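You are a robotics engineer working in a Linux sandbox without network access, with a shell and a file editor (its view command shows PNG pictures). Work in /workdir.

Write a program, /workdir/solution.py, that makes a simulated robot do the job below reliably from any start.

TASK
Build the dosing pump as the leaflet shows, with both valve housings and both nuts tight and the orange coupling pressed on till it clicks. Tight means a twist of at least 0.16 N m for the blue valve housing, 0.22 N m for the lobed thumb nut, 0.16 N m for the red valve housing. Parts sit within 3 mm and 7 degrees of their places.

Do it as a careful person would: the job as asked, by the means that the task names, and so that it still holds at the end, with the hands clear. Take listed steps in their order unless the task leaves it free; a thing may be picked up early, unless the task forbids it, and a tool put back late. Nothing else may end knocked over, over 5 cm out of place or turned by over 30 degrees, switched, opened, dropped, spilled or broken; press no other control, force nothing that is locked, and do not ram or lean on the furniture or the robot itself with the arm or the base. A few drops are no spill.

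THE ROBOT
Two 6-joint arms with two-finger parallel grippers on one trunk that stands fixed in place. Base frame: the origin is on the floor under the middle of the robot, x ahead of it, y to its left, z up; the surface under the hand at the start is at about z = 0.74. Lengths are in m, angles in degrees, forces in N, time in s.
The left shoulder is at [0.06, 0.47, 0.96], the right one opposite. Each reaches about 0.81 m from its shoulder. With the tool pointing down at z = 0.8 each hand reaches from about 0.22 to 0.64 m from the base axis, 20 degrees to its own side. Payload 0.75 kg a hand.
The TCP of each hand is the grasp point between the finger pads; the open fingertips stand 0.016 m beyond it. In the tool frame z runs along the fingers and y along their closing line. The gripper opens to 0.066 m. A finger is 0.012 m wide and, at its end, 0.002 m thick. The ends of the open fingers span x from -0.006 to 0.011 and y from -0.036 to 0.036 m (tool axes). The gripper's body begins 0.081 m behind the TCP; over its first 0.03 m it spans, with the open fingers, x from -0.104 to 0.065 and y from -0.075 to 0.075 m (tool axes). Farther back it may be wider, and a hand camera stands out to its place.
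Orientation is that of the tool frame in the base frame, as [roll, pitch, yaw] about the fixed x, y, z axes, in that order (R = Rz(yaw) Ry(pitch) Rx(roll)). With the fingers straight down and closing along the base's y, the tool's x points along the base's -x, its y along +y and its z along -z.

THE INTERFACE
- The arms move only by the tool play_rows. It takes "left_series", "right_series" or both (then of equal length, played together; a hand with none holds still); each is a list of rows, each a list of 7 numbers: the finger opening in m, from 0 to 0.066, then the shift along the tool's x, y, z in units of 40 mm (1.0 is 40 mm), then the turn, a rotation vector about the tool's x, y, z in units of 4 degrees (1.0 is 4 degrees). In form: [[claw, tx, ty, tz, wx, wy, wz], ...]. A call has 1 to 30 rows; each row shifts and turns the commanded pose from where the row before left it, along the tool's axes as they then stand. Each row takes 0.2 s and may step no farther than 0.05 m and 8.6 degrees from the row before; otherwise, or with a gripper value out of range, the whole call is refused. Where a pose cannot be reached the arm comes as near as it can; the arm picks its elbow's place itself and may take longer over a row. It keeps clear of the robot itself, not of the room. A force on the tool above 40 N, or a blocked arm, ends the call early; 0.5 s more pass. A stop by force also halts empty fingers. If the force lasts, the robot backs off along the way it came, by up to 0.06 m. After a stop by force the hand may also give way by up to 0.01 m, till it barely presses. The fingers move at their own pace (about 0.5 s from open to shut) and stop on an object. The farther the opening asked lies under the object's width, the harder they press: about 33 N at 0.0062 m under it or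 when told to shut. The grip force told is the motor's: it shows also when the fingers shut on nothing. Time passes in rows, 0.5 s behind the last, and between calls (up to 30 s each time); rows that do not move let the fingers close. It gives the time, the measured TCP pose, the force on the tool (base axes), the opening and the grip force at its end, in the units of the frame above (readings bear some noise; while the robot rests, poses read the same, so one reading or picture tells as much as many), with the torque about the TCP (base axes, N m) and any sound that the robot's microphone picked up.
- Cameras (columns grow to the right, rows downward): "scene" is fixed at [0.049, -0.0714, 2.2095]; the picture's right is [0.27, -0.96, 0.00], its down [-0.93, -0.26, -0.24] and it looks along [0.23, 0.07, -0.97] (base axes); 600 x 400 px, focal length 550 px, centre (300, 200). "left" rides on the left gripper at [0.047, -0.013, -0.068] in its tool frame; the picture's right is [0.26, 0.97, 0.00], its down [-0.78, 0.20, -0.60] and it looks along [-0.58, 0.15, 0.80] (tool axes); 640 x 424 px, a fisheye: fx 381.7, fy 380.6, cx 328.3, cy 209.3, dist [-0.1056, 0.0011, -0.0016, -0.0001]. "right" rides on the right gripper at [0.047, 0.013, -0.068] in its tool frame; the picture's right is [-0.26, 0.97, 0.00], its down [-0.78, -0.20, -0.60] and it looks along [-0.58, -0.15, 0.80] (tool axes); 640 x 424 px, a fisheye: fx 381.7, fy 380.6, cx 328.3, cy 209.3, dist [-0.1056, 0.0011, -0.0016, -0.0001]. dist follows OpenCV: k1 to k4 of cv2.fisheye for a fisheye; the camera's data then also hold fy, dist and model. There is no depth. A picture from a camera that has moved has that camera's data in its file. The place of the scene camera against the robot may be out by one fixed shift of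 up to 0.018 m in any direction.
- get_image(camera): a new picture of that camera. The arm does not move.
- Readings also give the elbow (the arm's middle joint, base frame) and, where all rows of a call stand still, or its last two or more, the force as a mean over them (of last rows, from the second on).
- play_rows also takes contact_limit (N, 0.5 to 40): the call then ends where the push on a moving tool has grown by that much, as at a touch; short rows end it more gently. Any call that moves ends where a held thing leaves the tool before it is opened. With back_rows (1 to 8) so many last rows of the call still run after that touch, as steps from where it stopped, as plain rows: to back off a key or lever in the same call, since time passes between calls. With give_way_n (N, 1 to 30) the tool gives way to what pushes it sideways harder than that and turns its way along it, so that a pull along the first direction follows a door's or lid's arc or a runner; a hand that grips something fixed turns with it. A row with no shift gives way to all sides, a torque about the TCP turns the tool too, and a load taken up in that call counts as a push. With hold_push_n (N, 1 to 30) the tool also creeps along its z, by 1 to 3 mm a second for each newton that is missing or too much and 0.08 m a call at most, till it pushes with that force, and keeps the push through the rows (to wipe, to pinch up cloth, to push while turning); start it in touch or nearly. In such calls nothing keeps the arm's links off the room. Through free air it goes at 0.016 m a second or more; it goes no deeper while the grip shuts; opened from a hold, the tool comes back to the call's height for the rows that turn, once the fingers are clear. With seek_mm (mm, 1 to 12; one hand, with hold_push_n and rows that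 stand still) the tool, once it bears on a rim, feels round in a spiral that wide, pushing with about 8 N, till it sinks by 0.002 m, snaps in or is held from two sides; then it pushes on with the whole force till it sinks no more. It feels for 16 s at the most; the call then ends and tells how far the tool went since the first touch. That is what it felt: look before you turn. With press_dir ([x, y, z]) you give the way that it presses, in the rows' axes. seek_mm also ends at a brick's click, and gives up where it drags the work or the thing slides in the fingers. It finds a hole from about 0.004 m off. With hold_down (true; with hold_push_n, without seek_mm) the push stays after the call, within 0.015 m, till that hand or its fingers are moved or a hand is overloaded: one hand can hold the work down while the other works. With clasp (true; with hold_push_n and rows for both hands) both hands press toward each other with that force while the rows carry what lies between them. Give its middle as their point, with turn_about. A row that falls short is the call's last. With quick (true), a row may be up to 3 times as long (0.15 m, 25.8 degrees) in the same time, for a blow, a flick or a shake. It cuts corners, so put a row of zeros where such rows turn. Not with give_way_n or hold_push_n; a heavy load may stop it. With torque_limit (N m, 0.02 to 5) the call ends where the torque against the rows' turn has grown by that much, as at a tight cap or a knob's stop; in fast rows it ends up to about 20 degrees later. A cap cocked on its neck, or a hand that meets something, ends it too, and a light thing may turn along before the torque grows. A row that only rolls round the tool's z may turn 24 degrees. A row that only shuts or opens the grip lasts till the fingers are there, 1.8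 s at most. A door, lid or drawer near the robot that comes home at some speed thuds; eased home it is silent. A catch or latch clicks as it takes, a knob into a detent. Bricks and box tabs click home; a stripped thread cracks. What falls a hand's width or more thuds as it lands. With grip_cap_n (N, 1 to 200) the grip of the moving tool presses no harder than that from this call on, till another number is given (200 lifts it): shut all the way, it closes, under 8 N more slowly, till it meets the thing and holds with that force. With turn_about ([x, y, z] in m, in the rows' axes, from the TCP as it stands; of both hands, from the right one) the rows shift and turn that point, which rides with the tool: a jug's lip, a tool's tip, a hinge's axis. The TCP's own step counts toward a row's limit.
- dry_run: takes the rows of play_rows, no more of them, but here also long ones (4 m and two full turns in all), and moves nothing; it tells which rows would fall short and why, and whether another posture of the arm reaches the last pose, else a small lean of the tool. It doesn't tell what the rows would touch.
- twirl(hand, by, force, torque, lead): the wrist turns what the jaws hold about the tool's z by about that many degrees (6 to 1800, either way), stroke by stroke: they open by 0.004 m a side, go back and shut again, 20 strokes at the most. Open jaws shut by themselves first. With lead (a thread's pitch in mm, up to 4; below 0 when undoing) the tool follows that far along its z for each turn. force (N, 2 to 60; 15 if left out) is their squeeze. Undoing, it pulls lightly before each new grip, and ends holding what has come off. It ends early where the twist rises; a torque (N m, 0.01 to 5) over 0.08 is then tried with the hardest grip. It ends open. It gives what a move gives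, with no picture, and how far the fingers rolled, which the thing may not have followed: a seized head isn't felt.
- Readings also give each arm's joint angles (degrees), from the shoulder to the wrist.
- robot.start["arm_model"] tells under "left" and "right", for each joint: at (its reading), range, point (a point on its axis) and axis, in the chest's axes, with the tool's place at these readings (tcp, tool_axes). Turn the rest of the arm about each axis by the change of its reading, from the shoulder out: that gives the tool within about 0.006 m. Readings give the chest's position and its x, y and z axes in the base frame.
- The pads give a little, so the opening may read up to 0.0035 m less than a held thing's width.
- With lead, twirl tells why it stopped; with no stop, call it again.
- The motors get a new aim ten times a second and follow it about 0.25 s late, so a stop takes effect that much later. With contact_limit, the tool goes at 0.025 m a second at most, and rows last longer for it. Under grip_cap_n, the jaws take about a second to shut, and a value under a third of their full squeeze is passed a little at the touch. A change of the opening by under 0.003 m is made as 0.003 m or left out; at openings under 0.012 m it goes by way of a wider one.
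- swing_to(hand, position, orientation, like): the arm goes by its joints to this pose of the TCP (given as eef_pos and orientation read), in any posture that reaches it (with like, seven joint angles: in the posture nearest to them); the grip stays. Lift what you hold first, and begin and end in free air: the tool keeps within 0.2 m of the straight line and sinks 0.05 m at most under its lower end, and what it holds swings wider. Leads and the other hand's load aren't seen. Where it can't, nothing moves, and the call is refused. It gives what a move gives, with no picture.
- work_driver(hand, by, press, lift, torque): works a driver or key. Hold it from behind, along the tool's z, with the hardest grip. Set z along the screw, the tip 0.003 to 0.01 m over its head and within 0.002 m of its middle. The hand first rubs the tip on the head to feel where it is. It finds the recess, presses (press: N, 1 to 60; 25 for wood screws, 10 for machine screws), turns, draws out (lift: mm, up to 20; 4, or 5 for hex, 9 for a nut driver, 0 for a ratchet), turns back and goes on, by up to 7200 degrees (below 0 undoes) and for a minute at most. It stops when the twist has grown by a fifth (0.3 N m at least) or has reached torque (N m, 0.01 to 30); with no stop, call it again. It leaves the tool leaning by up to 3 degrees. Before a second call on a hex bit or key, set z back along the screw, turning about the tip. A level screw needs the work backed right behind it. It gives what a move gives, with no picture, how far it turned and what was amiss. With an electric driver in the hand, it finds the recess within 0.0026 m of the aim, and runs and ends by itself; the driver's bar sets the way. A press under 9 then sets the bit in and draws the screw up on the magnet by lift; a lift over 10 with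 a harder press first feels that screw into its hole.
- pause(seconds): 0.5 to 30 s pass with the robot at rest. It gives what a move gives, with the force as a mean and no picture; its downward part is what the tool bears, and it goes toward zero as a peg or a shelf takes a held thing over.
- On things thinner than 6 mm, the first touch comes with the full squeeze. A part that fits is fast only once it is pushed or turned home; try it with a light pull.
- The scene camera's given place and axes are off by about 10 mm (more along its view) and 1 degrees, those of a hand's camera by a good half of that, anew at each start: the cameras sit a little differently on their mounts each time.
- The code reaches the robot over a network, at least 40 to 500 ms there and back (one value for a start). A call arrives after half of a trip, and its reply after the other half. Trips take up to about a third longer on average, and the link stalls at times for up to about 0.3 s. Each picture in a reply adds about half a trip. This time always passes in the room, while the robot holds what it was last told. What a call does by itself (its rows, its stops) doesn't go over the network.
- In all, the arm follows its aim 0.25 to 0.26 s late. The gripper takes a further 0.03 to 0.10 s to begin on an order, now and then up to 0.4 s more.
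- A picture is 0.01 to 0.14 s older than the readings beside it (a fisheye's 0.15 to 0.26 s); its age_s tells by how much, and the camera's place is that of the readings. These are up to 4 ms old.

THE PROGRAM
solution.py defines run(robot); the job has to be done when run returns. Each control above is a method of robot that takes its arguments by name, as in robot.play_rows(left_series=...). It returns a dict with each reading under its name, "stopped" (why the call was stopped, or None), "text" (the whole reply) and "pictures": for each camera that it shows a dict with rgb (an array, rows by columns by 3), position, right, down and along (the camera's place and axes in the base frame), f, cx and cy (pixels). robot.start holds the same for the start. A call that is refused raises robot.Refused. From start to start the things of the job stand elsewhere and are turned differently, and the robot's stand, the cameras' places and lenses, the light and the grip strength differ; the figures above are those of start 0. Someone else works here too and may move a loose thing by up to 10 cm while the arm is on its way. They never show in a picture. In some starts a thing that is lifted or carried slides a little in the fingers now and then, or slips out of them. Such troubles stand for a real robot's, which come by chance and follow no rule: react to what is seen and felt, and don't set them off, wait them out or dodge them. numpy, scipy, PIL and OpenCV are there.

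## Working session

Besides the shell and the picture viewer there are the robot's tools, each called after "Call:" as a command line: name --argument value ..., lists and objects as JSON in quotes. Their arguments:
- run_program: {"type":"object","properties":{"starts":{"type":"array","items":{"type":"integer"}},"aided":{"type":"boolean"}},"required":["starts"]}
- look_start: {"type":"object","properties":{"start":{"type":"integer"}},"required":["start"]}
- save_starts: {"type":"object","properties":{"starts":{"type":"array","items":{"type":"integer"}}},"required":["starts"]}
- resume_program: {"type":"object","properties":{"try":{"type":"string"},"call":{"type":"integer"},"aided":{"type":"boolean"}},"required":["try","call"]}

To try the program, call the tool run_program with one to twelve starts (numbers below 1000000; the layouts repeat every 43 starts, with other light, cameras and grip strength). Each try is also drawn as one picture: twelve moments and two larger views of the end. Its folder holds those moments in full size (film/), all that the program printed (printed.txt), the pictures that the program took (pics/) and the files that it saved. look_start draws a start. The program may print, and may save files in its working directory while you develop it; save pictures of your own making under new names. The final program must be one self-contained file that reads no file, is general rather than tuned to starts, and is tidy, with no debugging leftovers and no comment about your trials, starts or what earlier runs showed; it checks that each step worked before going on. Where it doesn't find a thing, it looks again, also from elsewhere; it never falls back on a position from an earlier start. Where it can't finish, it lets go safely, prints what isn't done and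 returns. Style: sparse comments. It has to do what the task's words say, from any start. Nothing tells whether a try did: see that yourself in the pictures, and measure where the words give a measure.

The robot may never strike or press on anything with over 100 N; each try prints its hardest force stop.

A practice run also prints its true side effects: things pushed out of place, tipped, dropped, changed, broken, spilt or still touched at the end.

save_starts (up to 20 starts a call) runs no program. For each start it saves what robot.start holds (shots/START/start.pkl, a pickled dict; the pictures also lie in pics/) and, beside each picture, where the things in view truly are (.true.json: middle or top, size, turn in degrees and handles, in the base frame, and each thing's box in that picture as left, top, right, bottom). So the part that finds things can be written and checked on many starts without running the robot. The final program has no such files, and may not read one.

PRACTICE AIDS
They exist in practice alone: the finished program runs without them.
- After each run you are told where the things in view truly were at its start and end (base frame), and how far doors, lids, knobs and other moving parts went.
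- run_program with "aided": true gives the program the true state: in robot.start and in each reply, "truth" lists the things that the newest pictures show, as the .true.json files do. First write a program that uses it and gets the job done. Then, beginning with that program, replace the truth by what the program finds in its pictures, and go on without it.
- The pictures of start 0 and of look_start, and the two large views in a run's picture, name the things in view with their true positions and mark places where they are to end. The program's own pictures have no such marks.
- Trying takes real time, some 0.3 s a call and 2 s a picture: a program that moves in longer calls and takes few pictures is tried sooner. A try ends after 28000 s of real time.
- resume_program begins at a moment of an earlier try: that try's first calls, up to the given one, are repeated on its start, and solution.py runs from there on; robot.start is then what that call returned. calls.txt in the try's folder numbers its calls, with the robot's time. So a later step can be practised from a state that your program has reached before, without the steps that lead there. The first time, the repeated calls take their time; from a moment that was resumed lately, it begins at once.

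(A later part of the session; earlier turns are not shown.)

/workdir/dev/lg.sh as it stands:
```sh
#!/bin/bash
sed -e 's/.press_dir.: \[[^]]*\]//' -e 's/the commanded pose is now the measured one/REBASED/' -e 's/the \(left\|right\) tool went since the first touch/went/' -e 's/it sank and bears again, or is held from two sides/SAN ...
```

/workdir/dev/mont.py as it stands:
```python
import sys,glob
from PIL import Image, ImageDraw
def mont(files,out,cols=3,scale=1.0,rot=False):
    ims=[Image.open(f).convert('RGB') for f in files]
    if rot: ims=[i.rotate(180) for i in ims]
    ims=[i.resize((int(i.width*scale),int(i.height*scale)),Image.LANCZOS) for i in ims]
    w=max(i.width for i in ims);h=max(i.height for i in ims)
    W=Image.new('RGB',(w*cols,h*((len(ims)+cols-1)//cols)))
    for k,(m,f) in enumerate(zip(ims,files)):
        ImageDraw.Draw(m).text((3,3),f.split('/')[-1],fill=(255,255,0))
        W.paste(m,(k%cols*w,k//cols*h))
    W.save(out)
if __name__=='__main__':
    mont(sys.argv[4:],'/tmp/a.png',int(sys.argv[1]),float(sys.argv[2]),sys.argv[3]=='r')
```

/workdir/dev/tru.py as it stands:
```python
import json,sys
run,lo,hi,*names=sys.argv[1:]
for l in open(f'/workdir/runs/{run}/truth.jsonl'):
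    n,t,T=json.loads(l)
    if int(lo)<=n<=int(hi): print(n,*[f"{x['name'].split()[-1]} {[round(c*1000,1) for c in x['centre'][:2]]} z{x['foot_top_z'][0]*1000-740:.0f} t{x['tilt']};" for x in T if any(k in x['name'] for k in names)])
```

```bash
cd /workdir; dev/lg.sh 055_start71 170 | awk '$1>=304 && $1<=680' | cut -c1-150 | grep -v -E "base support|approach|tighten" | head -120; python3 dev/tru.py 055_start71 440 680 seat ball cage | cut -c1-220 | head -60
```

```text
 304   gauge cage support 0.74 [-1.   1.1  1.9] z 51.1 own 0.94
 304 MOVE cage left cost 7.4 at [568. 106. 752.] to [424. -39. 789.]
 308   look cage support 0.77 patch 0.97 [-0.6  0.7] tilt 21 [-35.  51.  61.  -4.  47.   7.]
 314   shut 23.4 16.2 support 0.64 [0.9 1. ] [ 4.5  0.5 12.3]
 317   hold 23.3 n 157 support 0.97 fav 0.33 [ 0.   0.4 -0. ] [-0. -0.  0.] est lean 0.2 foot [568.5 108.6 767. ]
 317   short 0
 320   hold 23.3 n 157 support 0.92 fav 0.33 [ 0.   0.4 -0.1] [-0.  0.  0.] est lean 1.3 foot [425.9 -39.1 825.5]
 327   press off [ 1.9 -1.4  2.4] tilt [-0.3 -0.4 -0. ] F [-1.7  1.3  6.5] t 446.0
 328     >> {'hold_push_n': 4, , 'seek_mm': 3} went: [0.0092, 0.0015, 0.001]
 328   seek off [10.9 -0.3  3.4] tilt [-1.1 -0.  -0.1] F [-4.2  3.9  4.4] t 456.8
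 331   hold 23.3 n 157 support 0.87 fav 0.60 [ 4.3  0.4 -3.4] [-0.  15.9  0. ] est lean 16.2 foot [430.2 -30.8 803.8]
 332 TROUBLE the cage has slid in the fingers
 337   hold 23.3 n 157 support 0.87 fav 0.33 [ 0.1  0.3 -0.1] [ 0. -0. -0.] est lean 0.8 foot [279.7 122.4 768.2]
 337   bare 1.00 of 99
 342   touch off [ 1.2 -1.   0.4] tilt [-0.3 -0.4 -0. ] F [-1.5  1.5  2.1] t 476.4
 346 MOVE cage right cost 8.3 at [279. 123. 752.] to [425. -37. 790.]
 353   look cage support 0.83 patch 0.87 [ 0.9 -0.8] tilt -13 [ 68.  61.  42.   7.  65. 147.]
 359   shut 23.0 16.3 support 0.70 [0.5 0.4] [3.7 0.5 8.6]
 362   hold 23.0 n 135 support 0.89 fav 0.33 [0.1 0.2 0. ] [-0.   0.2 -0. ] est lean 0.2 foot [280.9 121.  766.2]
 362   short 0
 365   hold 22.9 n 135 support 0.92 fav 0.33 [-0.1  0.3  0.1] [ 0.  -0.2  0. ] est lean 0.9 foot [424.  -35.7 824.2]
 377   press off [-5.8 -4.4 20.6] tilt [-1.1  1.4  0.2] F [ 1.4  0.3 10.8] t 522.5
 378     >> {'hold_push_n': 4, , 'seek_mm': 3} went: [-0.0034, -0.0085, -0.0108] | stop3: SANK; REBASED
 378   seek off [-10.4 -14.   10.3] tilt [-4.2  4.3  1.2] F [4.  2.  4.6] t 529.1
 381   hold 22.9 n 135 support 0.87 fav 0.33 [-0.   0.2  0.1] [-0.  0. -0.] est lean 6.4 foot [414.3 -53.3 811. ]
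 401   press off [-1.3 -0.6  8.3] tilt [-1.   1.2  0.4] F [2.7 1.8 8.7] t 549.4
 402     >> {'hold_push_n': 4, , 'seek_mm': 3} went: [-0.0005, 0.0017, 0.0003]
 402   seek off [-2.3  0.3  8.8] tilt [-2.7  1.5  3. ] F [-5.3 -7.7  5.8] t 566.2
 403   hold 22.9 n 135 support 0.93 fav 0.33 [-0.1  0.2  0. ] [ 0.  -0.3 -0. ] est lean 3.2 foot [423.5 -38.9 797.5]
 404   press off [-2.2  0.1  8.7] tilt [-3.   1.2  3. ] F [-3.8 -8.4  4. ] t 568.7
 405     >> {'hold_push_n': 4, , 'seek_mm': 3} went: [0.0024, 0.0029, -0.0009]
 405   seek off [0.4 2.9 7.9] tilt [-3.   1.2  2.9] F [2.5 1.1 8.7] t 585.5
 406   hold 22.9 n 135 support 0.88 fav 0.33 [-0.2  0.2  0. ] [-0.  -0.3 -0. ] est lean 3.3 foot [426.4 -36.1 796.8]
 407   press off [-0.2  1.4  7.9] tilt [-3.5  1.2  2.9] F [ 0.1 -1.4  3.2] t 588.0
 409   hold 22.9 n 135 support 0.90 fav 0.33 [0.1 0.3 0. ] [ 0.  0. -0.] est lean 4.6 foot [420.7 -37.2 805.9]
 424   press off [-1.3 -0.8  8. ] tilt [-3.1  3.4  1.2] F [-5.9 -5.   5.2] t 604.0
 425     >> {'hold_push_n': 4, , 'seek_mm': 3} went: [0.0034, -0.002, 0.0029]
 425   seek off [ 1.9 -3.2 11. ] tilt [-3.8  4.2  1.7] F [-9.1 -7.2  2.3] t 620.8
 426   hold 22.9 n 135 support 0.85 fav 0.33 [ 0.1  0.3 -0.1] [0.  0.2 0. ] est lean 5.8 foot [426.7 -43.  800.6]
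 427   press off [ 1.9 -1.7  9.5] tilt [-3.4  4.4  1.5] F [0.  5.1 4.7] t 623.5
 428     >> {'hold_push_n': 4, , 'seek_mm': 3} went: [0.0019, -0.0032, -0.0051] | stop3: SANK; REBASED
 428   seek off [ 3.7 -4.9  4.3] tilt [-3.7  4.5  1.2] F [3.7 3.7 4.2] t 636.2
 431   hold 22.8 n 135 support 0.31 fav 0.33 [ 0.1 -0.  -0.2] [0.  0.7 0. ] est lean 6.8 foot [426.7 -47.  803.3]
 450   press off [2. 2. 2.] tilt [-3.   3.3  1.4] F [2.9 0.9 9.8] t 656.1
 451   press off [1.9 1.7 1.9] tilt [-3.   3.4  1.3] F [-4.7 -3.   5.4] t 657.5
 452     >> {'hold_push_n': 4, , 'seek_mm': 3} went: [0.0, 0.0005, -0.0006]
 452   seek off [1.8 2.6 1.5] tilt [-3.1  4.   2.6] F [ 4.8  8.3 12.5] t 674.3
 453   hold 22.8 n 135 support 0.60 fav 0.33 [ 0.4  0.2 -0.2] [ 0.  1. -0.] est lean 5.5 foot [427.5 -37.6 791.2]
 457   gauge cage support 0.82 [0.1 0.4 2.5] z 51.8 own 0.87
 457   TRUTH seat [ -2. 105.] z33 t0; cage [  -1. -100.] z50 t0; seat [ -1. -99.] z33 t0; ball [ -2. 105.] z48 t3; cage [ -3. 105.] z50 t0;
 457 CHECKPOINT cage t 678.5 clock 23:12:52 cpu 74
 457 MOVE blue left cost 6.5 at [489. 368. 765.] to [426. 166. 776.]
 463   look blue support 0.76 patch 0.95 [-0.1  0.3] tilt 14 [-13.  21. 110.  -1.  35.   4.]
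 470   shut 40.9 22.3 support 0.78 [0.8 1.6] [ 0.8  0.5 12.1]
 473   hold 40.9 n 334 support 0.99 fav 0.33 [-0.4  0.5  0.1] [ 0.1 -0.7 -0. ] est lean 0.2 foot [489.  369.9 764.8]
 473   short 0
 476   hold 40.9 n 334 support 0.97 fav 0.33 [-0.   0.5  0. ] [ 0. -0. -0.] est lean 1.7 foot [430.5 166.4 835. ]
 486   press off [-0.3 -0.3  0.2] tilt [-0.1 -0.   0.2] F [-3.5  3.8 11.7] t 714.0
 487   hold 40.9 n 334 support 0.97 fav 0.33 [ 0.1  0.5 -0. ] [ 0.   0.2 -0. ] est lean 0.2 foot [424.8 166.  775.2]
 488   stroke 115 [-11.2   7.1   4.2] [-0.29 -0.2   0.1 ] 40.8
 488   started off [-1.8 -0.1 -0.9] tilt [   0.     0.5 -114.7] F [-11.2   7.1   4.2] t 718.8
 493   gauge blue support 0.72 [-0.1 -0.  -0.2] z 34.7 own 0.97
 495   strokes left 7.2 -39.91488828045579 100.00000000000001
 503   stroke 100 [-11.2   6.5   4.5] [-0.12 -0.16  0.06] 40.9
 510   stroke 99 [-12.1   7.5   4.4] [-0.19 -0.14  0.07] 41.3
 521   stroke 100 [-10.    6.    4.2] [-0.01 -0.07  0.08] 41.1
 528   stroke 100 [-8.1  4.4 -2.4] [-0.22 -0.25  0.1 ] 41.1
 535   stroke 100 [-4.   0.3  0. ] [-0.21 -0.33  0.08] 41.3
 543   stroke 100 [-8.2  4.3 -3.1] [-0.3 -0.1  0.1] 40.8
 549     >> {'torque_limit': 0.25} heard: thud
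 549   stroke 99 [-4.1  2.5  0.1] [-0.05 -0.06  0.09] 41.4
 556   stroke 100 [-5.5  1.2 -0.7] [ 0.01 -0.15  0.08] 40.8
 563   stroke 100 [-7.1  2.5 -0.7] [-0.25 -0.25  0.1 ] 41.3
 570     >> {'torque_limit': 0.25} stop9: the torque grew by the amount asked; REBASED
 570   stroke 62 [ 0.3 -1.2  7.3] [ 0.12  0.13 -0.19] 41.1
 575   tight True after 1077
 578   gauge blue support 0.75 [0.1 0.2 0.8] z 29.8 own 0.97
 578   TRUTH seat [ -1. 105.] z33 t0; ball [ -1. 105.] z48 t3; cage [ -1. 105.] z50 t0; blue [ -1. 105.] z29 t0;
 578 CHECKPOINT blue t 859.2 clock 23:16:21 cpu 86
 578 RELAY red left cost 24.1 at [279. 390. 761.] to [262. -93. 761.] lean 90
 582   look red support 0.82 patch 0.83 [-0.7  0.4] tilt -4 [-16.   1. 143.  -6.  38. -56.]
 589   shut 41.4 22.7 support 0.64 [-0.2 -0.6] [ 5.8  0.5 10.5]
 591   hold 41.4 n 430 support 0.88 fav 0.33 [-0.   0.5 -0. ] [ 0.  -0.1 -0. ] est lean 90.0 foot [301.3 413.7 784.4]
 594   hold 41.4 n 430 support 0.88 fav 0.33 [0.  0.5 0. ] [0.  0.1 0. ] est lean 89.6 foot [264.7 -90.9 787.9]
 594   bare 0.97 of 36
 598   touch off [-0.2  0.3 -0.2] tilt [ 0.  -0.1 -0. ] F [-3.3  8.1  2.2] t 892.3
 602 RELAY red right cost 16.8 at [262. -59. 761.] to [ 422. -260.  740.] lean 0
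 608   look red support 0.74 patch 0.67 [6.7 0.3] tilt -37 [ 69.  60.  48. -13. 106. -23.]
 611   look red support 0.78 patch 0.67 [0.2 0.2] tilt -36 [ 69.  60.  48. -13. 106. -25.]
 618   shut 41.2 22.1 support 0.68 [0.5 0.9] [3.4 0.5 9.4]
 621   hold 41.2 n 355 support 0.86 fav 0.33 [-0.   0.4  0.1] [-0.  0.  0.] est lean 90.5 foot [267.7 -93.  786.5]
 625   hold 41.2 n 355 support 0.74 fav 0.33 [-0.   0.4  0.1] [-0.  -0.2  0. ] est lean 1.4 foot [ 423.8 -254.4  769.7]
 625   bare 1.00 of 34
 630   touch off [0.1 0.3 1.3] tilt [ 0.1  0.1 -0.1] F [-4.6 -4.5  3.2] t 938.0
 634 MOVE red right cost 7.1 at [ 422. -260.  774.] to [425. -39. 775.]
 638   look red support 0.70 patch 0.79 [1.9 0.8] tilt 8 [ 31.  17. 109.  -0.  45.   4.]
 646   shut 41.4 22.8 support 0.66 [ 0.5 -0. ] [-0.3  0.5 10.5]
 649   hold 41.3 n 365 support 0.95 fav 0.33 [-0.6  0.3  0.1] [ 0.  -0.9 -0. ] est lean 0.7 foot [ 422.8 -258.9  765.6]
 649   short 0
 652   hold 41.3 n 365 support 0.87 fav 0.33 [-0.2  0.3 -0. ] [-0.  -0.2  0. ] est lean 0.6 foot [425.9 -39.6 834.8]
 661   press off [-0.5  0.5  6.6] tilt [0.  0.  0.2] F [-2.  -2.6  3.5] t 974.8
 662     >> {'hold_push_n': 4, , 'seek_mm': 3} went: [-0.0001, -0.0002, -0.0022] | stop3: SANK; REBASED
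 662   seek off [-0.1  1.7 -0.4] tilt [ 1.  -0.9  0.6] F [3.8 4.  1.7] t 987.5
 663   hold 41.3 n 365 support 0.64 fav 0.57 [-0.8  0.4 -1.9] [-0.5 -0.4  0.1] est lean 0.9 foot [425.  -38.8 775.8]
 664   stroke 90 [ -8.3 -11.1   7.7] [0.25 0.16 0.02] 41.3
 664   started off [1.3 1.8 0.7] tilt [  0.9  -0.9 -89.5] F [ -8.3 -11.1   7.7] t 991.9
 669   gauge red support 0.72 [ 0.1  0.  -0.2] z 34.9 own 0.75
 671   strokes right 7.2 139.7500517059974 100.0
 679   stroke 100 [-12.6 -14.1   5.1] [0.32 0.07 0.05] 40.8
453 seat [424.0, 168.0] z33 t0; ball [525.0, -1.0] z-6 t120; cage [428.0, -35.0] z49 t7; seat [426.0, -36.0] z32 t7; ball [424.0, 168.0] z48 t3; cage [423.0, 168.0] z50 t0;
457 seat [424.0, 168.0] z33 t0; ball [525.0, -1.0] z-6 t120; cage [425.0, -37.0] z50 t0; seat [425.0, -36.0] z33 t0; ball [424.0, 168.0] z48 t3; cage [423.0, 168.0] z50 t0;
463 seat [424.0, 168.0] z33 t0; ball [525.0, -1.0] z-6 t120; cage [425.0, -37.0] z50 t0; seat [425.0, -36.0] z33 t0; ball [424.0, 168.0] z48 t3; cage [423.0, 168.0] z50 t0;
470 seat [424.0, 168.0] z33 t0; ball [525.0, -1.0] z-6 t120; cage [425.0, -37.0] z50 t0; seat [425.0, -36.0] z33 t0; ball [424.0, 168.0] z48 t3; cage [423.0, 168.0] z50 t0;
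473 seat [424.0, 168.0] z33 t0; ball [525.0, -1.0] z-6 t120; cage [425.0, -37.0] z50 t0; seat [425.0, -36.0] z33 t0; ball [424.0, 168.0] z48 t3; cage [423.0, 168.0] z50 t0;
476 seat [424.0, 168.0] z33 t0; ball [525.0, -1.0] z-6 t120; cage [425.0, -37.0] z50 t0; seat [425.0, -36.0] z33 t0; ball [424.0, 168.0] z48 t3; cage [423.0, 168.0] z50 t0;
487 seat [424.0, 168.0] z33 t0; ball [525.0, -1.0] z-6 t120; cage [425.0, -37.0] z50 t0; seat [425.0, -36.0] z33 t0; ball [424.0, 168.0] z48 t3; cage [424.0, 168.0] z50 t0;
493 seat [424.0, 168.0] z33 t0; ball [525.0, -1.0] z-6 t120; cage [425.0, -37.0] z50 t0; seat [425.0, -36.0] z33 t0; ball [424.0, 168.0] z48 t3; cage [424.0, 168.0] z50 t0;
496 seat [424.0, 168.0] z33 t0; ball [525.0, -1.0] z-6 t120; cage [425.0, -37.0] z50 t0; seat [425.0, -36.0] z33 t0; ball [424.0, 168.0] z48 t3; cage [424.0, 168.0] z50 t0;
507 seat [424.0, 168.0] z33 t0; ball [525.0, -1.0] z-6 t120; cage [425.0, -37.0] z50 t0; seat [425.0, -36.0] z33 t0; ball [424.0, 168.0] z48 t3; cage [424.0, 168.0] z50 t0;
514 seat [424.0, 168.0] z33 t0; ball [525.0, -1.0] z-6 t120; cage [425.0, -37.0] z50 t0; seat [425.0, -36.0] z33 t0; ball [424.0, 168.0] z48 t3; cage [424.0, 168.0] z50 t0;
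525 seat [424.0, 168.0] z33 t0; ball [525.0, -1.0] z-6 t120; cage [425.0, -37.0] z50 t0; seat [425.0, -36.0] z33 t0; ball [424.0, 168.0] z48 t3; cage [424.0, 168.0] z50 t0;
532 seat [424.0, 168.0] z33 t0; ball [525.0, -1.0] z-6 t120; cage [425.0, -37.0] z50 t0; seat [425.0, -36.0] z33 t0; ball [424.0, 168.0] z48 t3; cage [424.0, 168.0] z50 t0;
539 seat [424.0, 168.0] z33 t0; ball [525.0, -1.0] z-6 t120; cage [425.0, -37.0] z50 t0; seat [425.0, -36.0] z33 t0; ball [424.0, 168.0] z48 t3; cage [424.0, 168.0] z50 t0;
547 seat [424.0, 168.0] z33 t0; ball [525.0, -1.0] z-6 t120; cage [425.0, -37.0] z50 t0; seat [425.0, -36.0] z33 t0; ball [424.0, 168.0] z48 t3; cage [424.0, 168.0] z50 t0;
553 seat [424.0, 168.0] z33 t0; ball [525.0, -1.0] z-6 t120; cage [529.0, 68.0] z0 t180; seat [503.0, -34.0] z0 t0; ball [424.0, 168.0] z48 t3; cage [424.0, 168.0] z50 t0;
560 seat [424.0, 168.0] z33 t0; ball [525.0, -1.0] z-6 t120; cage [529.0, 68.0] z0 t180; seat [503.0, -34.0] z0 t0; ball [424.0, 168.0] z48 t3; cage [424.0, 168.0] z50 t0;
567 seat [424.0, 168.0] z33 t0; ball [525.0, -1.0] z-6 t120; cage [529.0, 68.0] z0 t180; seat [503.0, -34.0] z0 t0; ball [424.0, 168.0] z48 t3; cage [424.0, 168.0] z50 t0;
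578 seat [424.0, 168.0] z33 t0; ball [525.0, -1.0] z-6 t120; cage [529.0, 68.0] z0 t180; seat [503.0, -34.0] z0 t0; ball [424.0, 168.0] z48 t3; cage [424.0, 168.0] z50 t0;
582 seat [424.0, 168.0] z33 t0; ball [525.0, -1.0] z-6 t120; cage [529.0, 68.0] z0 t180; seat [503.0, -34.0] z0 t0; ball [424.0, 168.0] z48 t3; cage [424.0, 168.0] z50 t0;
589 seat [424.0, 168.0] z33 t0; ball [525.0, -1.0] z-6 t120; cage [529.0, 68.0] z0 t180; seat [503.0, -34.0] z0 t0; ball [424.0, 168.0] z48 t3; cage [424.0, 168.0] z50 t0;
591 seat [424.0, 168.0] z33 t0; ball [525.0, -1.0] z-6 t120; cage [529.0, 68.0] z0 t180; seat [503.0, -34.0] z0 t0; ball [424.0, 168.0] z48 t3; cage [424.0, 168.0] z50 t0;
594 seat [424.0, 168.0] z33 t0; ball [525.0, -1.0] z-6 t120; cage [529.0, 68.0] z0 t180; seat [503.0, -34.0] z0 t0; ball [424.0, 168.0] z48 t3; cage [424.0, 168.0] z50 t0;
608 seat [424.0, 168.0] z33 t0; ball [525.0, -1.0] z-6 t120; cage [529.0, 68.0] z0 t180; seat [503.0, -34.0] z0 t0; ball [424.0, 168.0] z48 t3; cage [424.0, 168.0] z50 t0;
611 seat [424.0, 168.0] z33 t0; ball [525.0, -1.0] z-6 t120; cage [529.0, 68.0] z0 t180; seat [503.0, -34.0] z0 t0; ball [424.0, 168.0] z48 t3; cage [424.0, 168.0] z50 t0;
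618 seat [424.0, 168.0] z33 t0; ball [525.0, -1.0] z-6 t120; cage [529.0, 68.0] z0 t180; seat [503.0, -34.0] z0 t0; ball [424.0, 168.0] z48 t3; cage [424.0, 168.0] z50 t0;
621 seat [424.0, 168.0] z33 t0; ball [525.0, -1.0] z-6 t120; cage [529.0, 68.0] z0 t180; seat [503.0, -34.0] z0 t0; ball [424.0, 168.0] z48 t3; cage [424.0, 168.0] z50 t0;
625 seat [424.0, 168.0] z33 t0; ball [525.0, -1.0] z-6 t120; cage [529.0, 68.0] z0 t180; seat [503.0, -34.0] z0 t0; ball [424.0, 168.0] z48 t3; cage [424.0, 168.0] z50 t0;
638 seat [424.0, 168.0] z33 t0; ball [525.0, -1.0] z-6 t120; cage [529.0, 68.0] z0 t180; seat [503.0, -34.0] z0 t0; ball [424.0, 168.0] z48 t3; cage [424.0, 168.0] z50 t0;
646 seat [424.0, 168.0] z33 t0; ball [525.0, -1.0] z-6 t120; cage [529.0, 68.0] z0 t180; seat [503.0, -34.0] z0 t0; ball [424.0, 168.0] z48 t3; cage [424.0, 168.0] z50 t0;
649 seat [424.0, 168.0] z33 t0; ball [525.0, -1.0] z-6 t120; cage [529.0, 68.0] z0 t180; seat [503.0, -34.0] z0 t0; ball [424.0, 168.0] z48 t3; cage [424.0, 168.0] z50 t0;
652 seat [424.0, 168.0] z33 t0; ball [525.0, -1.0] z-6 t120; cage [529.0, 68.0] z0 t180; seat [503.0, -34.0] z0 t0; ball [424.0, 168.0] z48 t3; cage [424.0, 168.0] z50 t0;
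663 seat [424.0, 168.0] z33 t0; ball [525.0, -1.0] z-6 t120; cage [529.0, 68.0] z0 t180; seat [503.0, -34.0] z0 t0; ball [424.0, 168.0] z48 t3; cage [424.0, 168.0] z50 t0;
669 seat [424.0, 168.0] z33 t0; ball [525.0, -1.0] z-6 t120; cage [529.0, 68.0] z0 t180; seat [503.0, -34.0] z0 t0; ball [424.0, 168.0] z48 t3; cage [424.0, 168.0] z50 t0;
672 seat [424.0, 168.0] z33 t0; ball [525.0, -1.0] z-6 t120; cage [529.0, 68.0] z0 t180; seat [503.0, -34.0] z0 t0; ball [424.0, 168.0] z48 t3; cage [424.0, 168.0] z50 t0;
```

```bash
cd /workdir; dev/lg.sh 055_start71 170 | awk '$1>=317 && $1<=404' | cut -c1-150 | grep -E "base support|approach"; python3 dev/tru.py 055_start71 317 410 seat ball cage | cut -c1-220 | head -30; ls runs/055_start71/o_0[3-6]*
```

```text
 320   base support 0.86 n 592 [-0.4  1.4  0.6] z 0.3 yaw 0.2
 323   approach True 4 off [-0.2  0.1 17.4] tilt [-0.  -0.1  0.1] F [ 1.  -2.1  1.4] t 441.9
 326   approach True 4 off [-0.6  1.3  5.2] tilt [0.2 0.4 0.2] F [-0.3 -0.7  1.5] t 444.4
 331   base support 0.76 n 554 [-0.   0.3  0. ] z 0.4 yaw 0.2
 357   approach 5 [ 0.   0.3 -0.2 -0.1 -0.2 -0. ]
 365   base support 0.76 n 428 [ 1.7 -0.4 -1.5] z -1.2 yaw 0.0
 370   approach True 6 off [-1.  -0.4 18.1] tilt [ 0.3 -0.2  0. ] F [-6.1 -6.2  2.8] t 515.5
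 376   approach False 7 off [ 3.3  0.7 13.6] tilt [ 0.7 -0.7 -0.3] F [15.6 12.6 15.5] t 520.2
 381   base support 0.72 n 425 [-0.1 -0.8  0.5] z -0.6 yaw 0.3
 386   approach True 6 off [-0.3  0.  18. ] tilt [-1.   1.2  0.4] F [2.4 1.5 1.6] t 536.4
 400   approach False 15 off [ 0.2 -0.1  7.1] tilt [-0.8  0.7  0.2] F [2.5 2.  8.2] t 547.6
317 seat [424.0, 168.0] z33 t0; ball [425.0, -37.0] z46 t15; cage [569.0, 110.0] z27 t0; seat [425.0, -37.0] z33 t0; ball [424.0, 168.0] z48 t3; cage [423.0, 168.0] z50 t0;
320 seat [424.0, 168.0] z33 t0; ball [425.0, -37.0] z46 t15; cage [427.0, -38.0] z85 t1; seat [425.0, -37.0] z33 t0; ball [424.0, 168.0] z48 t3; cage [423.0, 168.0] z50 t0;
331 seat [424.0, 168.0] z33 t0; ball [432.0, -32.0] z46 t34; cage [435.0, -30.0] z59 t16; seat [427.0, -35.0] z31 t27; ball [424.0, 168.0] z48 t3; cage [423.0, 168.0] z50 t0;
337 seat [424.0, 168.0] z33 t0; ball [432.0, -32.0] z46 t34; cage [279.0, 124.0] z27 t0; seat [427.0, -35.0] z31 t27; ball [424.0, 168.0] z48 t3; cage [423.0, 168.0] z50 t0;
353 seat [424.0, 168.0] z33 t0; ball [432.0, -32.0] z46 t34; cage [279.0, 124.0] z0 t0; seat [427.0, -35.0] z31 t27; ball [424.0, 168.0] z48 t3; cage [423.0, 168.0] z50 t0;
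359 seat [424.0, 168.0] z33 t0; ball [432.0, -32.0] z46 t34; cage [279.0, 124.0] z0 t0; seat [427.0, -35.0] z31 t27; ball [424.0, 168.0] z48 t3; cage [423.0, 168.0] z50 t0;
362 seat [424.0, 168.0] z33 t0; ball [432.0, -32.0] z46 t34; cage [279.0, 123.0] z25 t0; seat [427.0, -35.0] z31 t27; ball [424.0, 168.0] z48 t3; cage [423.0, 168.0] z50 t0;
365 seat [424.0, 168.0] z33 t0; ball [432.0, -32.0] z46 t34; cage [423.0, -34.0] z84 t1; seat [427.0, -35.0] z31 t27; ball [424.0, 168.0] z48 t3; cage [423.0, 168.0] z50 t0;
381 seat [424.0, 168.0] z33 t0; ball [525.0, -1.0] z-6 t120; cage [415.0, -50.0] z70 t6; seat [426.0, -36.0] z29 t67; ball [424.0, 168.0] z48 t3; cage [423.0, 168.0] z50 t0;
403 seat [424.0, 168.0] z33 t0; ball [525.0, -1.0] z-6 t120; cage [423.0, -36.0] z57 t4; seat [425.0, -36.0] z29 t53; ball [424.0, 168.0] z48 t3; cage [423.0, 168.0] z50 t0;
406 seat [424.0, 168.0] z33 t0; ball [525.0, -1.0] z-6 t120; cage [426.0, -33.0] z56 t4; seat [426.0, -34.0] z28 t47; ball [424.0, 168.0] z48 t3; cage [423.0, 168.0] z50 t0;
409 seat [424.0, 168.0] z33 t0; ball [525.0, -1.0] z-6 t120; cage [420.0, -34.0] z64 t5; seat [426.0, -36.0] z29 t37; ball [424.0, 168.0] z48 t3; cage [423.0, 168.0] z50 t0;
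runs/055_start71/o_0300_in.jpg
runs/055_start71/o_0304_done.jpg
runs/055_start71/o_0314_shut.jpg
runs/055_start71/o_0320_base.jpg
runs/055_start71/o_0331_base.jpg
runs/055_start71/o_0331_slid.jpg
runs/055_start71/o_0359_shut.jpg
runs/055_start71/o_0365_base.jpg
runs/055_start71/o_0381_base.jpg
runs/055_start71/o_0403_in.jpg
runs/055_start71/o_0406_in.jpg
runs/055_start71/o_0409_base.jpg
runs/055_start71/o_0426_in.jpg
runs/055_start71/o_0431_base.jpg
runs/055_start71/o_0431_slid.jpg
runs/055_start71/o_0453_in.jpg
runs/055_start71/o_0457_done.jpg
runs/055_start71/o_0470_shut.jpg
runs/055_start71/o_0476_base.jpg
runs/055_start71/o_0487_in.jpg
runs/055_start71/o_0493_done.jpg
runs/055_start71/o_0496_tw.jpg
runs/055_start71/o_0507_tw.jpg
runs/055_start71/o_0514_tw.jpg
runs/055_start71/o_0525_tw.jpg
runs/055_start71/o_0532_tw.jpg
runs/055_start71/o_0539_tw.jpg
runs/055_start71/o_0547_tw.jpg
runs/055_start71/o_0553_tw.jpg
runs/055_start71/o_0560_tw.jpg
runs/055_start71/o_0567_tw.jpg
runs/055_start71/o_0578_done.jpg
runs/055_start71/o_0589_shut.jpg
runs/055_start71/o_0618_shut.jpg
runs/055_start71/o_0646_shut.jpg
runs/055_start71/o_0652_base.jpg
runs/055_start71/o_0663_in.jpg
runs/055_start71/o_0663_slid.jpg
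runs/055_start71/o_0669_done.jpg
runs/055_start71/o_0672_tw.jpg
runs/055_start71/o_0683_tw.jpg
runs/055_start71/o_0691_tw.jpg
```

```bash
cd /workdir; cat src/c_vision.py
```

```text
# ---------------------------------------------------------------- pictures

def against_mat(rgb):
    """Log redness, blueness and brightness, each relative to the green mat near by."""
    log = np.log(cv2.GaussianBlur(rgb.astype(np.float32), (0, 0), 0.8) + 8)
    full = np.dstack([log[..., 0] - log[..., 1], log[..., 2] - log[..., 1], log[..., 1]])
    small = full[::4, ::4]
    u, v, w = small.transpose(2, 0, 1)
    green = (u < -0.1) & (u > -0.6) & (v < 0.12) & (v > -0.4) & (w > 3.9) & (u + v < -0.2)
    if green.sum() < 50:
        return full - np.float32([-0.3, -0.07, 5.1])
    usual = np.median(small[green], 0)
    mat = cv2.erode(np.float32(green & (length(small[..., :2] - usual[:2]) < 0.07)), np.ones((3, 3)))[..., None]
    both = np.dstack([small * mat, mat])
    near, far = cv2.GaussianBlur(both, (0, 0), 5), cv2.GaussianBlur(both, (0, 0), 18)
    wide = (far[..., :3] + 1e-3 * usual) / (far[..., 3:] + 1e-3)
    local = (near[..., :3] + 0.02 * wide) / (near[..., 3:] + 0.02)
    return full - cv2.resize(np.float32(local), rgb.shape[1::-1])


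def colours(rgb):
    u, v, w = against_mat(rgb).transpose(2, 0, 1)
    warm, dark = (u > 0.15) & (v < -0.2), (w < -0.85) & (abs(u - 0.2) < 0.3) & (abs(v - 0.15) < 0.3)
    greyish = (u < 0.5) & (v > -0.15) & (v < 0.33) & ~dark
    return {'mat': (np.hypot(u, v) < 0.075) & (w > -0.85),
            'red': (u > 0.7) & (v > -0.3),
            'orange': warm & (u > 0.65) & (v < -0.3),
            'yellow': warm & (u <= 0.65),
            'blue': (v > 0.36) & (u < 0.08),
            'teal': (u < -0.2) & (abs(v) < 0.2),
            'dark': dark,
            'pale': (u > 0.065) & greyish,
            'clear': (u > 0.02) & (u + v > 0.06) & greyish}


class View:
    """A hand camera's picture with the readings that go with it."""

    def __init__(self, arm, picture):
        self.arm, self.joints, self.opening = arm, arm.joints, arm.opening
        self.read = camera_frame(picture) @ inv(arm.mount)
        self.f = np.array([picture['f'], picture['fy']])
        self.centre = np.array([picture['cx'], picture['cy']])
        self.dist = np.r_[np.asarray(picture['dist'])[::-1], 1]
        self.rgb = picture['rgb']
        self.size = np.array(self.rgb.shape[1::-1])
        soft = cv2.GaussianBlur(self.rgb.astype(np.float32), (0, 0), 0.6)
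        self.image = soft @ np.float32([[1 / 3, 1.8, 0], [1 / 3, -1.8, -1.8], [1 / 3, 0, 1.8]])
        self.colour = colours(self.rgb)
        self.settle()

    def locate(self):
        self.tool = self.arm.true_pose(self.read, self.joints)
        self.pose = self.tool @ self.arm.camera()
        self.eye = self.pose[:3, 3]

    def moved(self, tool):
        """The view as it would be from another pose of the tool, to tell what would show."""
        other = copy(self)
        other.pose = tool @ self.arm.camera()
        other.eye = other.pose[:3, 3]
        return other

    def settle(self):
        """Takes over the arm's present calibration."""
        self.locate()
        hidden = np.zeros(self.rgb.shape[:2], np.uint8)
        for side in (1, -1):
            for piece in FINGER:
                self.paint(hidden, apply(self.tool, on_finger(piece, side, self.opening)), bent=True)
        grow = 7 if self.arm.calibrated else 41
        self.hidden = cv2.dilate(hidden, np.ones((grow, grow), np.uint8)) > 0
        self.hidden |= ~self.within(np.mgrid[:self.size[0], :self.size[1]].T, 2)

    def cover(self, bodies):
        for body in bodies:
            for prism in body.shape.prisms:
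                P = apply(body.pose, prism.corners)
                if self.within(self.project(P)).any():
                    self.paint(self.hidden.view(np.uint8), P, bent=len(P) == 8)

    def project(self, P):
        Q = (P - self.eye) @ self.pose[:3, :3]
        r = length(Q[..., :2]) + 1e-9
        angle = np.minimum(np.arctan2(r, Q[..., 2]), 1.45)
        return Q[..., :2] * (angle * np.polyval(self.dist, angle ** 2) / r)[..., None] * self.f + self.centre

    def ground(self, uv, z):
        m = (np.asarray(uv, float) - self.centre) / self.f
        angle = bent = length(m) + 1e-9
        for _ in range(8):
            angle = bent / np.polyval(self.dist, angle ** 2)
        ray = np.concatenate([m * (np.sin(angle) / bent)[..., None], np.cos(angle)[..., None]], -1)
        ray = ray @ self.pose[:3, :3].T
        return self.eye + ray * ((z - self.eye[2]) / np.minimum(ray[..., 2], -0.05))[..., None]

    def paint(self, mask, P, origin=(0, 0), bent=False):
        if bent:
            P = (P[:, None, None] + (P[:, None] - P[:, None, None]) * np.linspace(0, 0.5, 3)[:, None]).reshape(-1, 3)
        cv2.fillConvexPoly(mask, cv2.convexHull(np.int32((self.project(P) - origin) * 8)), 1, shift=3)

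    def pick(self, mask, uv):
        i = np.clip(np.round(uv).astype(int), 0, self.size - 1)
        return mask[i[..., 1], i[..., 0]]

    def within(self, uv, border=5):
        return ((uv > border) & (uv < self.size - border)).all(-1) & (length((uv - self.centre) / self.f) < 0.88)

    def scale(self, p):
        """Millimetres per pixel at a point."""
        return length(p - self.eye) / self.f[0]

    def shows(self, P, others=()):
        uv = self.project(P)
        seen = self.within(uv) & ~self.pick(self.hidden, uv)
        for body in others:
            to = body.middle - self.eye
            near = length(cross(unit(P - self.eye), to)) < np.hypot(body.shape.radius, body.shape.height / 2) + 2
            near &= seen
            if near.any():
                back = inv(body.pose)
                eye, Q = apply(back, self.eye), apply(back, P[near])
                seen[near] = ~body.shape.hides(eye, Q + 2.5 * unit(eye - Q), 0.7)
        return seen

    @cached_property
    def to_edges(self):
        """For each of eight directions, how far each pixel is from an edge that runs across it."""
        soft = cv2.GaussianBlur(self.image, (0, 0), 0.7)
        dx, dy = (cv2.Sobel(soft, -1, *order, scale=0.25) for order in ((1, 0), (0, 1)))
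        ways = np.float32([(np.cos(a), np.sin(a)) for a in np.arange(8) * np.pi / 8])
        slopes = np.array([length(c * dx + s * dy) for c, s in ways])
        least, out = np.maximum(0.85 * slopes.max(0), 8), []
        for slope, way in zip(slopes, ways):
            beside = np.maximum(*(ndimage.shift(slope, sign * way[::-1], order=1) for sign in (1, -1)))
            out.append(cv2.distanceTransform(np.uint8(slope < np.maximum(least, beside)), cv2.DIST_L2, 3))
        return np.array(out)

    def across(self, P, along):
        """The normals in the picture of lines through these points."""
        return unit(self.project(P + 0.1 * along) - self.project(P))[:, ::-1] * [1, -1]

    def nearness(self, uv, normal, width):
        """How near each pixel is to an edge with that normal; neutral where the view is blocked."""
        way = np.round(np.arctan2(normal[:, 1], normal[:, 0]) * 8 / np.pi).astype(int) % 8
        u, v = np.clip(np.round(uv).astype(int), 0, self.size - 1).transpose(2, 0, 1)
        return np.where(self.hidden[v, u], 0.3, np.exp(-0.5 * (self.to_edges[way, v, u] / width) ** 2))

    def seek_edges(self, P, along, reach):
        """For each point, the normal of its line in the picture, the nearest edge on it and its strength."""
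        uv, normal = self.project(P), self.across(P, along)
        tangent = normal[:, ::-1] * [-1, 1]
        t = np.arange(-reach - 1.5, reach + 1.51, 0.5)
        profile = 0
        for aside in (-0.8, 0, 0.8):
            p = np.float32((uv + aside * tangent)[:, None] + t[:, None] * normal[:, None])
            profile = profile + cv2.remap(self.image, p[..., 0], p[..., 1], cv2.INTER_LINEAR) / 3
        slope, t = length(profile[:, 4:] - profile[:, :-4]), t[3:-3]
        peak = (slope[:, 1:-1] >= slope[:, :-2]) & (slope[:, 1:-1] > slope[:, 2:])
        worth = np.sqrt(slope[:, 1:-1]) * peak * np.exp(-0.7 * (t / reach) ** 2)
        i, j = np.arange(len(P)), worth.argmax(1)
        a, b, c = slope[i, j], slope[i, j + 1], slope[i, j + 2]
        off = t[j] + np.clip(0.25 * (a - c) / np.minimum(a - 2 * b + c, -1e-6), -0.5, 0.5)
        return normal, uv + off[:, None] * normal, b * peak[i, j]


def camera_frame(picture):
    u, _, v = np.linalg.svd(np.array([picture['right'], picture['down'], picture['along']]).T)
    return frame(np.array(picture['position']) * 1000, u @ v)


class Sight:
    """The edges of one thing as found in one picture."""

    def __init__(self, view, pose, P, along, reach):
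        self.view, self.expected = view, len(P)
        self.P, self.along, self.normal, self.found = P, along, P[:, :2], P[:, :2]
        if len(P):
            normal, found, strength = view.seek_edges(apply(pose, P), along @ pose[:3, :3].T, reach)
            good = strength > 7
            self.P, self.along, self.normal, self.found = P[good], along[good], normal[good], found[good]
        self.weight = np.ones(len(self.P))

    @classmethod
    def of(cls, view, body, reach, others=()):
        P, along = body.shape.outline(apply(inv(body.pose), view.eye), 3 * view.scale(body.middle))
        seen = view.shows(apply(body.pose, P), [b for b in others if b is not body])
        return cls(view, body.pose, P[seen], along[seen], reach)

    def miss(self, pose):
        return ((self.view.project(apply(pose, self.P)) - self.found) * self.normal).sum(1)

    def reweigh(self, pose, width):
        self.weight = 1 / (1 + (self.miss(pose) / width) ** 2) ** 2

    def support(self, pose):
        return (abs(self.miss(pose)) < 1.0).sum() / max(self.expected, 30)

    def equations(self, pose):
        """Normal equations for a nudge of the thing."""
        P = apply(pose, self.P)
        uv = self.view.project(P + 0.05 * np.vstack([np.zeros(3), np.eye(3)])[:, None])
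        slope = ((uv[1:] - uv[0]) * self.normal).sum(-1).T / 0.05
        J = np.hstack([slope, cross(P - pose[:3, 3], slope)])
        weighted = J.T * self.weight
        return weighted @ J, -weighted @ ((uv[0] - self.found) * self.normal).sum(1)


class Traced:
    """A thing's outline just as one picture shows it, free of the model's small faults."""

    def __init__(self, view, body, others):
        sight, self.height = Sight.of(view, body, 3, others), body.shape.height
        miss = sight.miss(body.pose)
        across = at_height(sight.normal, 0) @ view.pose[:3, :3].T @ body.pose[:3, :3]
        sight.P = sight.P + across
        P = sight.P - across * (1 + miss / (sight.miss(body.pose) - miss))[:, None]
        self.P, self.along = P[abs(miss) < 2.5], sight.along[abs(miss) < 2.5]

    def outline(self, eye, step):
        return self.P, self.along


def scan(view, body, others, spins, slides, width):
    """The poses, out of so many turns and a grid of slides, in which the thing's outline best meets the edges."""
    P, along = body.shape.outline(apply(inv(body.pose), view.eye), 5 * view.scale(body.middle))
    P, along = apply(body.pose, P), along @ body.pose[:3, :3].T
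    seen = np.flatnonzero(view.shows(P, others))
    if len(seen) < 10:
        return []
    P, along, flat = P[seen[::len(seen) // 250 + 1]], along[seen[::len(seen) // 250 + 1]], slides.reshape(-1, 3)
    score = np.array([view.nearness(view.project(apply(spin, P) + flat[:, None]),
                                    view.across(apply(spin, P), along @ spin[:3, :3].T), width).mean(1) for spin in spins])
    score = score.reshape(len(spins), *slides.shape[:2])
    peaks = np.flatnonzero(score == ndimage.maximum_filter(score, (3, 5, 5)))
    return [shifted(spins[i // len(flat)] @ body.pose, flat[i % len(flat)])
            for i in peaks[np.argsort(-score.flat[peaks])][:5]]


def fit(views, body, doubt, others=(), reaches=(6, 3, 2), hinge=None):
    """Moves the body onto its edges; doubt says how far it may be off along and about the hinge's axes."""
    start, A = body.pose, np.eye(6)
    if hinge is not None:
        A[:3, 3:] = cross(np.eye(3), hinge[:3, 3] - start[:3, 3]).T
        A = np.kron(np.eye(2), hinge[:3, :3].T) @ A
    prior = A.T @ np.diag(1 / doubt ** 2) @ A
    for reach in reaches:
        sights = [Sight.of(view, body, reach, others) for view in views]
        for width in (reach, reach / 2, reach / 2.5):
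            H, b = prior.copy(), prior @ gap(body.pose, start)
            for sight in sights:
                sight.reweigh(body.pose, width)
                dH, db = sight.equations(body.pose)
                trust = 1 / (1 + len(sight.P) / 60)
                H, b = H + trust * dH, b + trust * db
            body.pose = nudged(body.pose, np.linalg.solve(H, b))
    return sights


def match(view, body, others, doubt, span, turns=(0,)):
    """Seeks the thing within span of its pose; tells how well its edges agree, how many do, and its pose."""
    others, scale = [b for b in others if b is not body], view.scale(body.middle)

    def settled(pose, reaches):
        probe = Body(body.kind, pose, body.shape)
        sight = fit([view], probe, doubt, others, reaches)[0]
        moved = gap(body.pose, probe.pose)
        cost = 0.003 * length(moved[:2]) + (body.kind == 'base') * abs(moved[5]) * 22 / np.sqrt(len(sight.P) + 1)
        return sight.support(probe.pose) - cost, len(sight.P), probe.pose

    step = max(2.5 * scale, span / 14)
    line = np.arange(-int(span / step), int(span / step) + 1) * step
    poses = scan(view, body, others, [swung(np.eye(4), body.middle, a) for a in turns],
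                 np.array([[(x, y, 0) for y in line] for x in line]), max(2.0, 0.6 * step / scale))
    best = max((settled(pose, (6, 4, 2.5)) for pose in [body.pose] + poses), key=front)
    steps = 1.4 * np.array([(1, 0, 0), (-1, 0, 0), (0, 1, 0), (0, -1, 0)])
    return max([best] + [settled(shifted(best[2], step), (3, 2.5)) for step in steps], key=front)


def track(view, body, others, hinge, most):
    """A held thing's pose: as before, unless the edges that tell two poses apart show that it slid or tipped."""
    P, along, tips = body.shape.P, body.shape.along, body.kind != 'ball'

    def settled(pose, doubt):
        probe = Body(body.kind, pose, body.shape)
        return fit([view], probe, np.array(doubt), others, (5, 3, 2.5), hinge)[0].support(probe.pose), probe.pose

    def edges(pose):
        Q = apply(pose, P)
        uv, normal = view.project(Q), view.across(Q, along @ pose[:3, :3].T)
        return uv, normal, view.shows(Q, others), view.nearness(uv[None], normal, 1.5)[0]

    def favour(pose):
        (uv, normal, seen, near), (uv1, _, seen1, near1) = edges(stay), edges(pose)
        telling = seen & seen1 & (abs(((uv1 - uv) * normal).sum(1)) > 2.5)
        return (near1 - near)[telling].sum() / (telling.sum() + 20)

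    support, stay = settled(body.pose, [0.2, 0.3, 0.4, 0.003, 0.01, 0.003])
    spins = [hinge @ frame(R=rot_y(tip * DEG)) @ inv(hinge) for tip in (range(-24, 25, 2) if tips else [0])]
    poses = scan(view, body, others, spins, np.arange(4, -most, -1.0)[:, None, None] * UP, 2.5)
    found = [settled(pose, [0.4, 0.3, 2, 0.004, 0.05 if tips else 0.004, 0.004]) for pose in poses]
    return max([(0.33, support, stay)] + [(favour(pose), s, pose) for s, pose in found if s > support], key=front)
```

```bash
cd /workdir; R=runs/055_start71; python3 dev/mont.py 3 1 n $R/o_0320_base.jpg $R/o_0365_base.jpg $R/o_0457_done.jpg $R/o_0304_done.jpg $R/o_0476_base.jpg $R/o_0652_base.jpg
```

```text
(no output)
```

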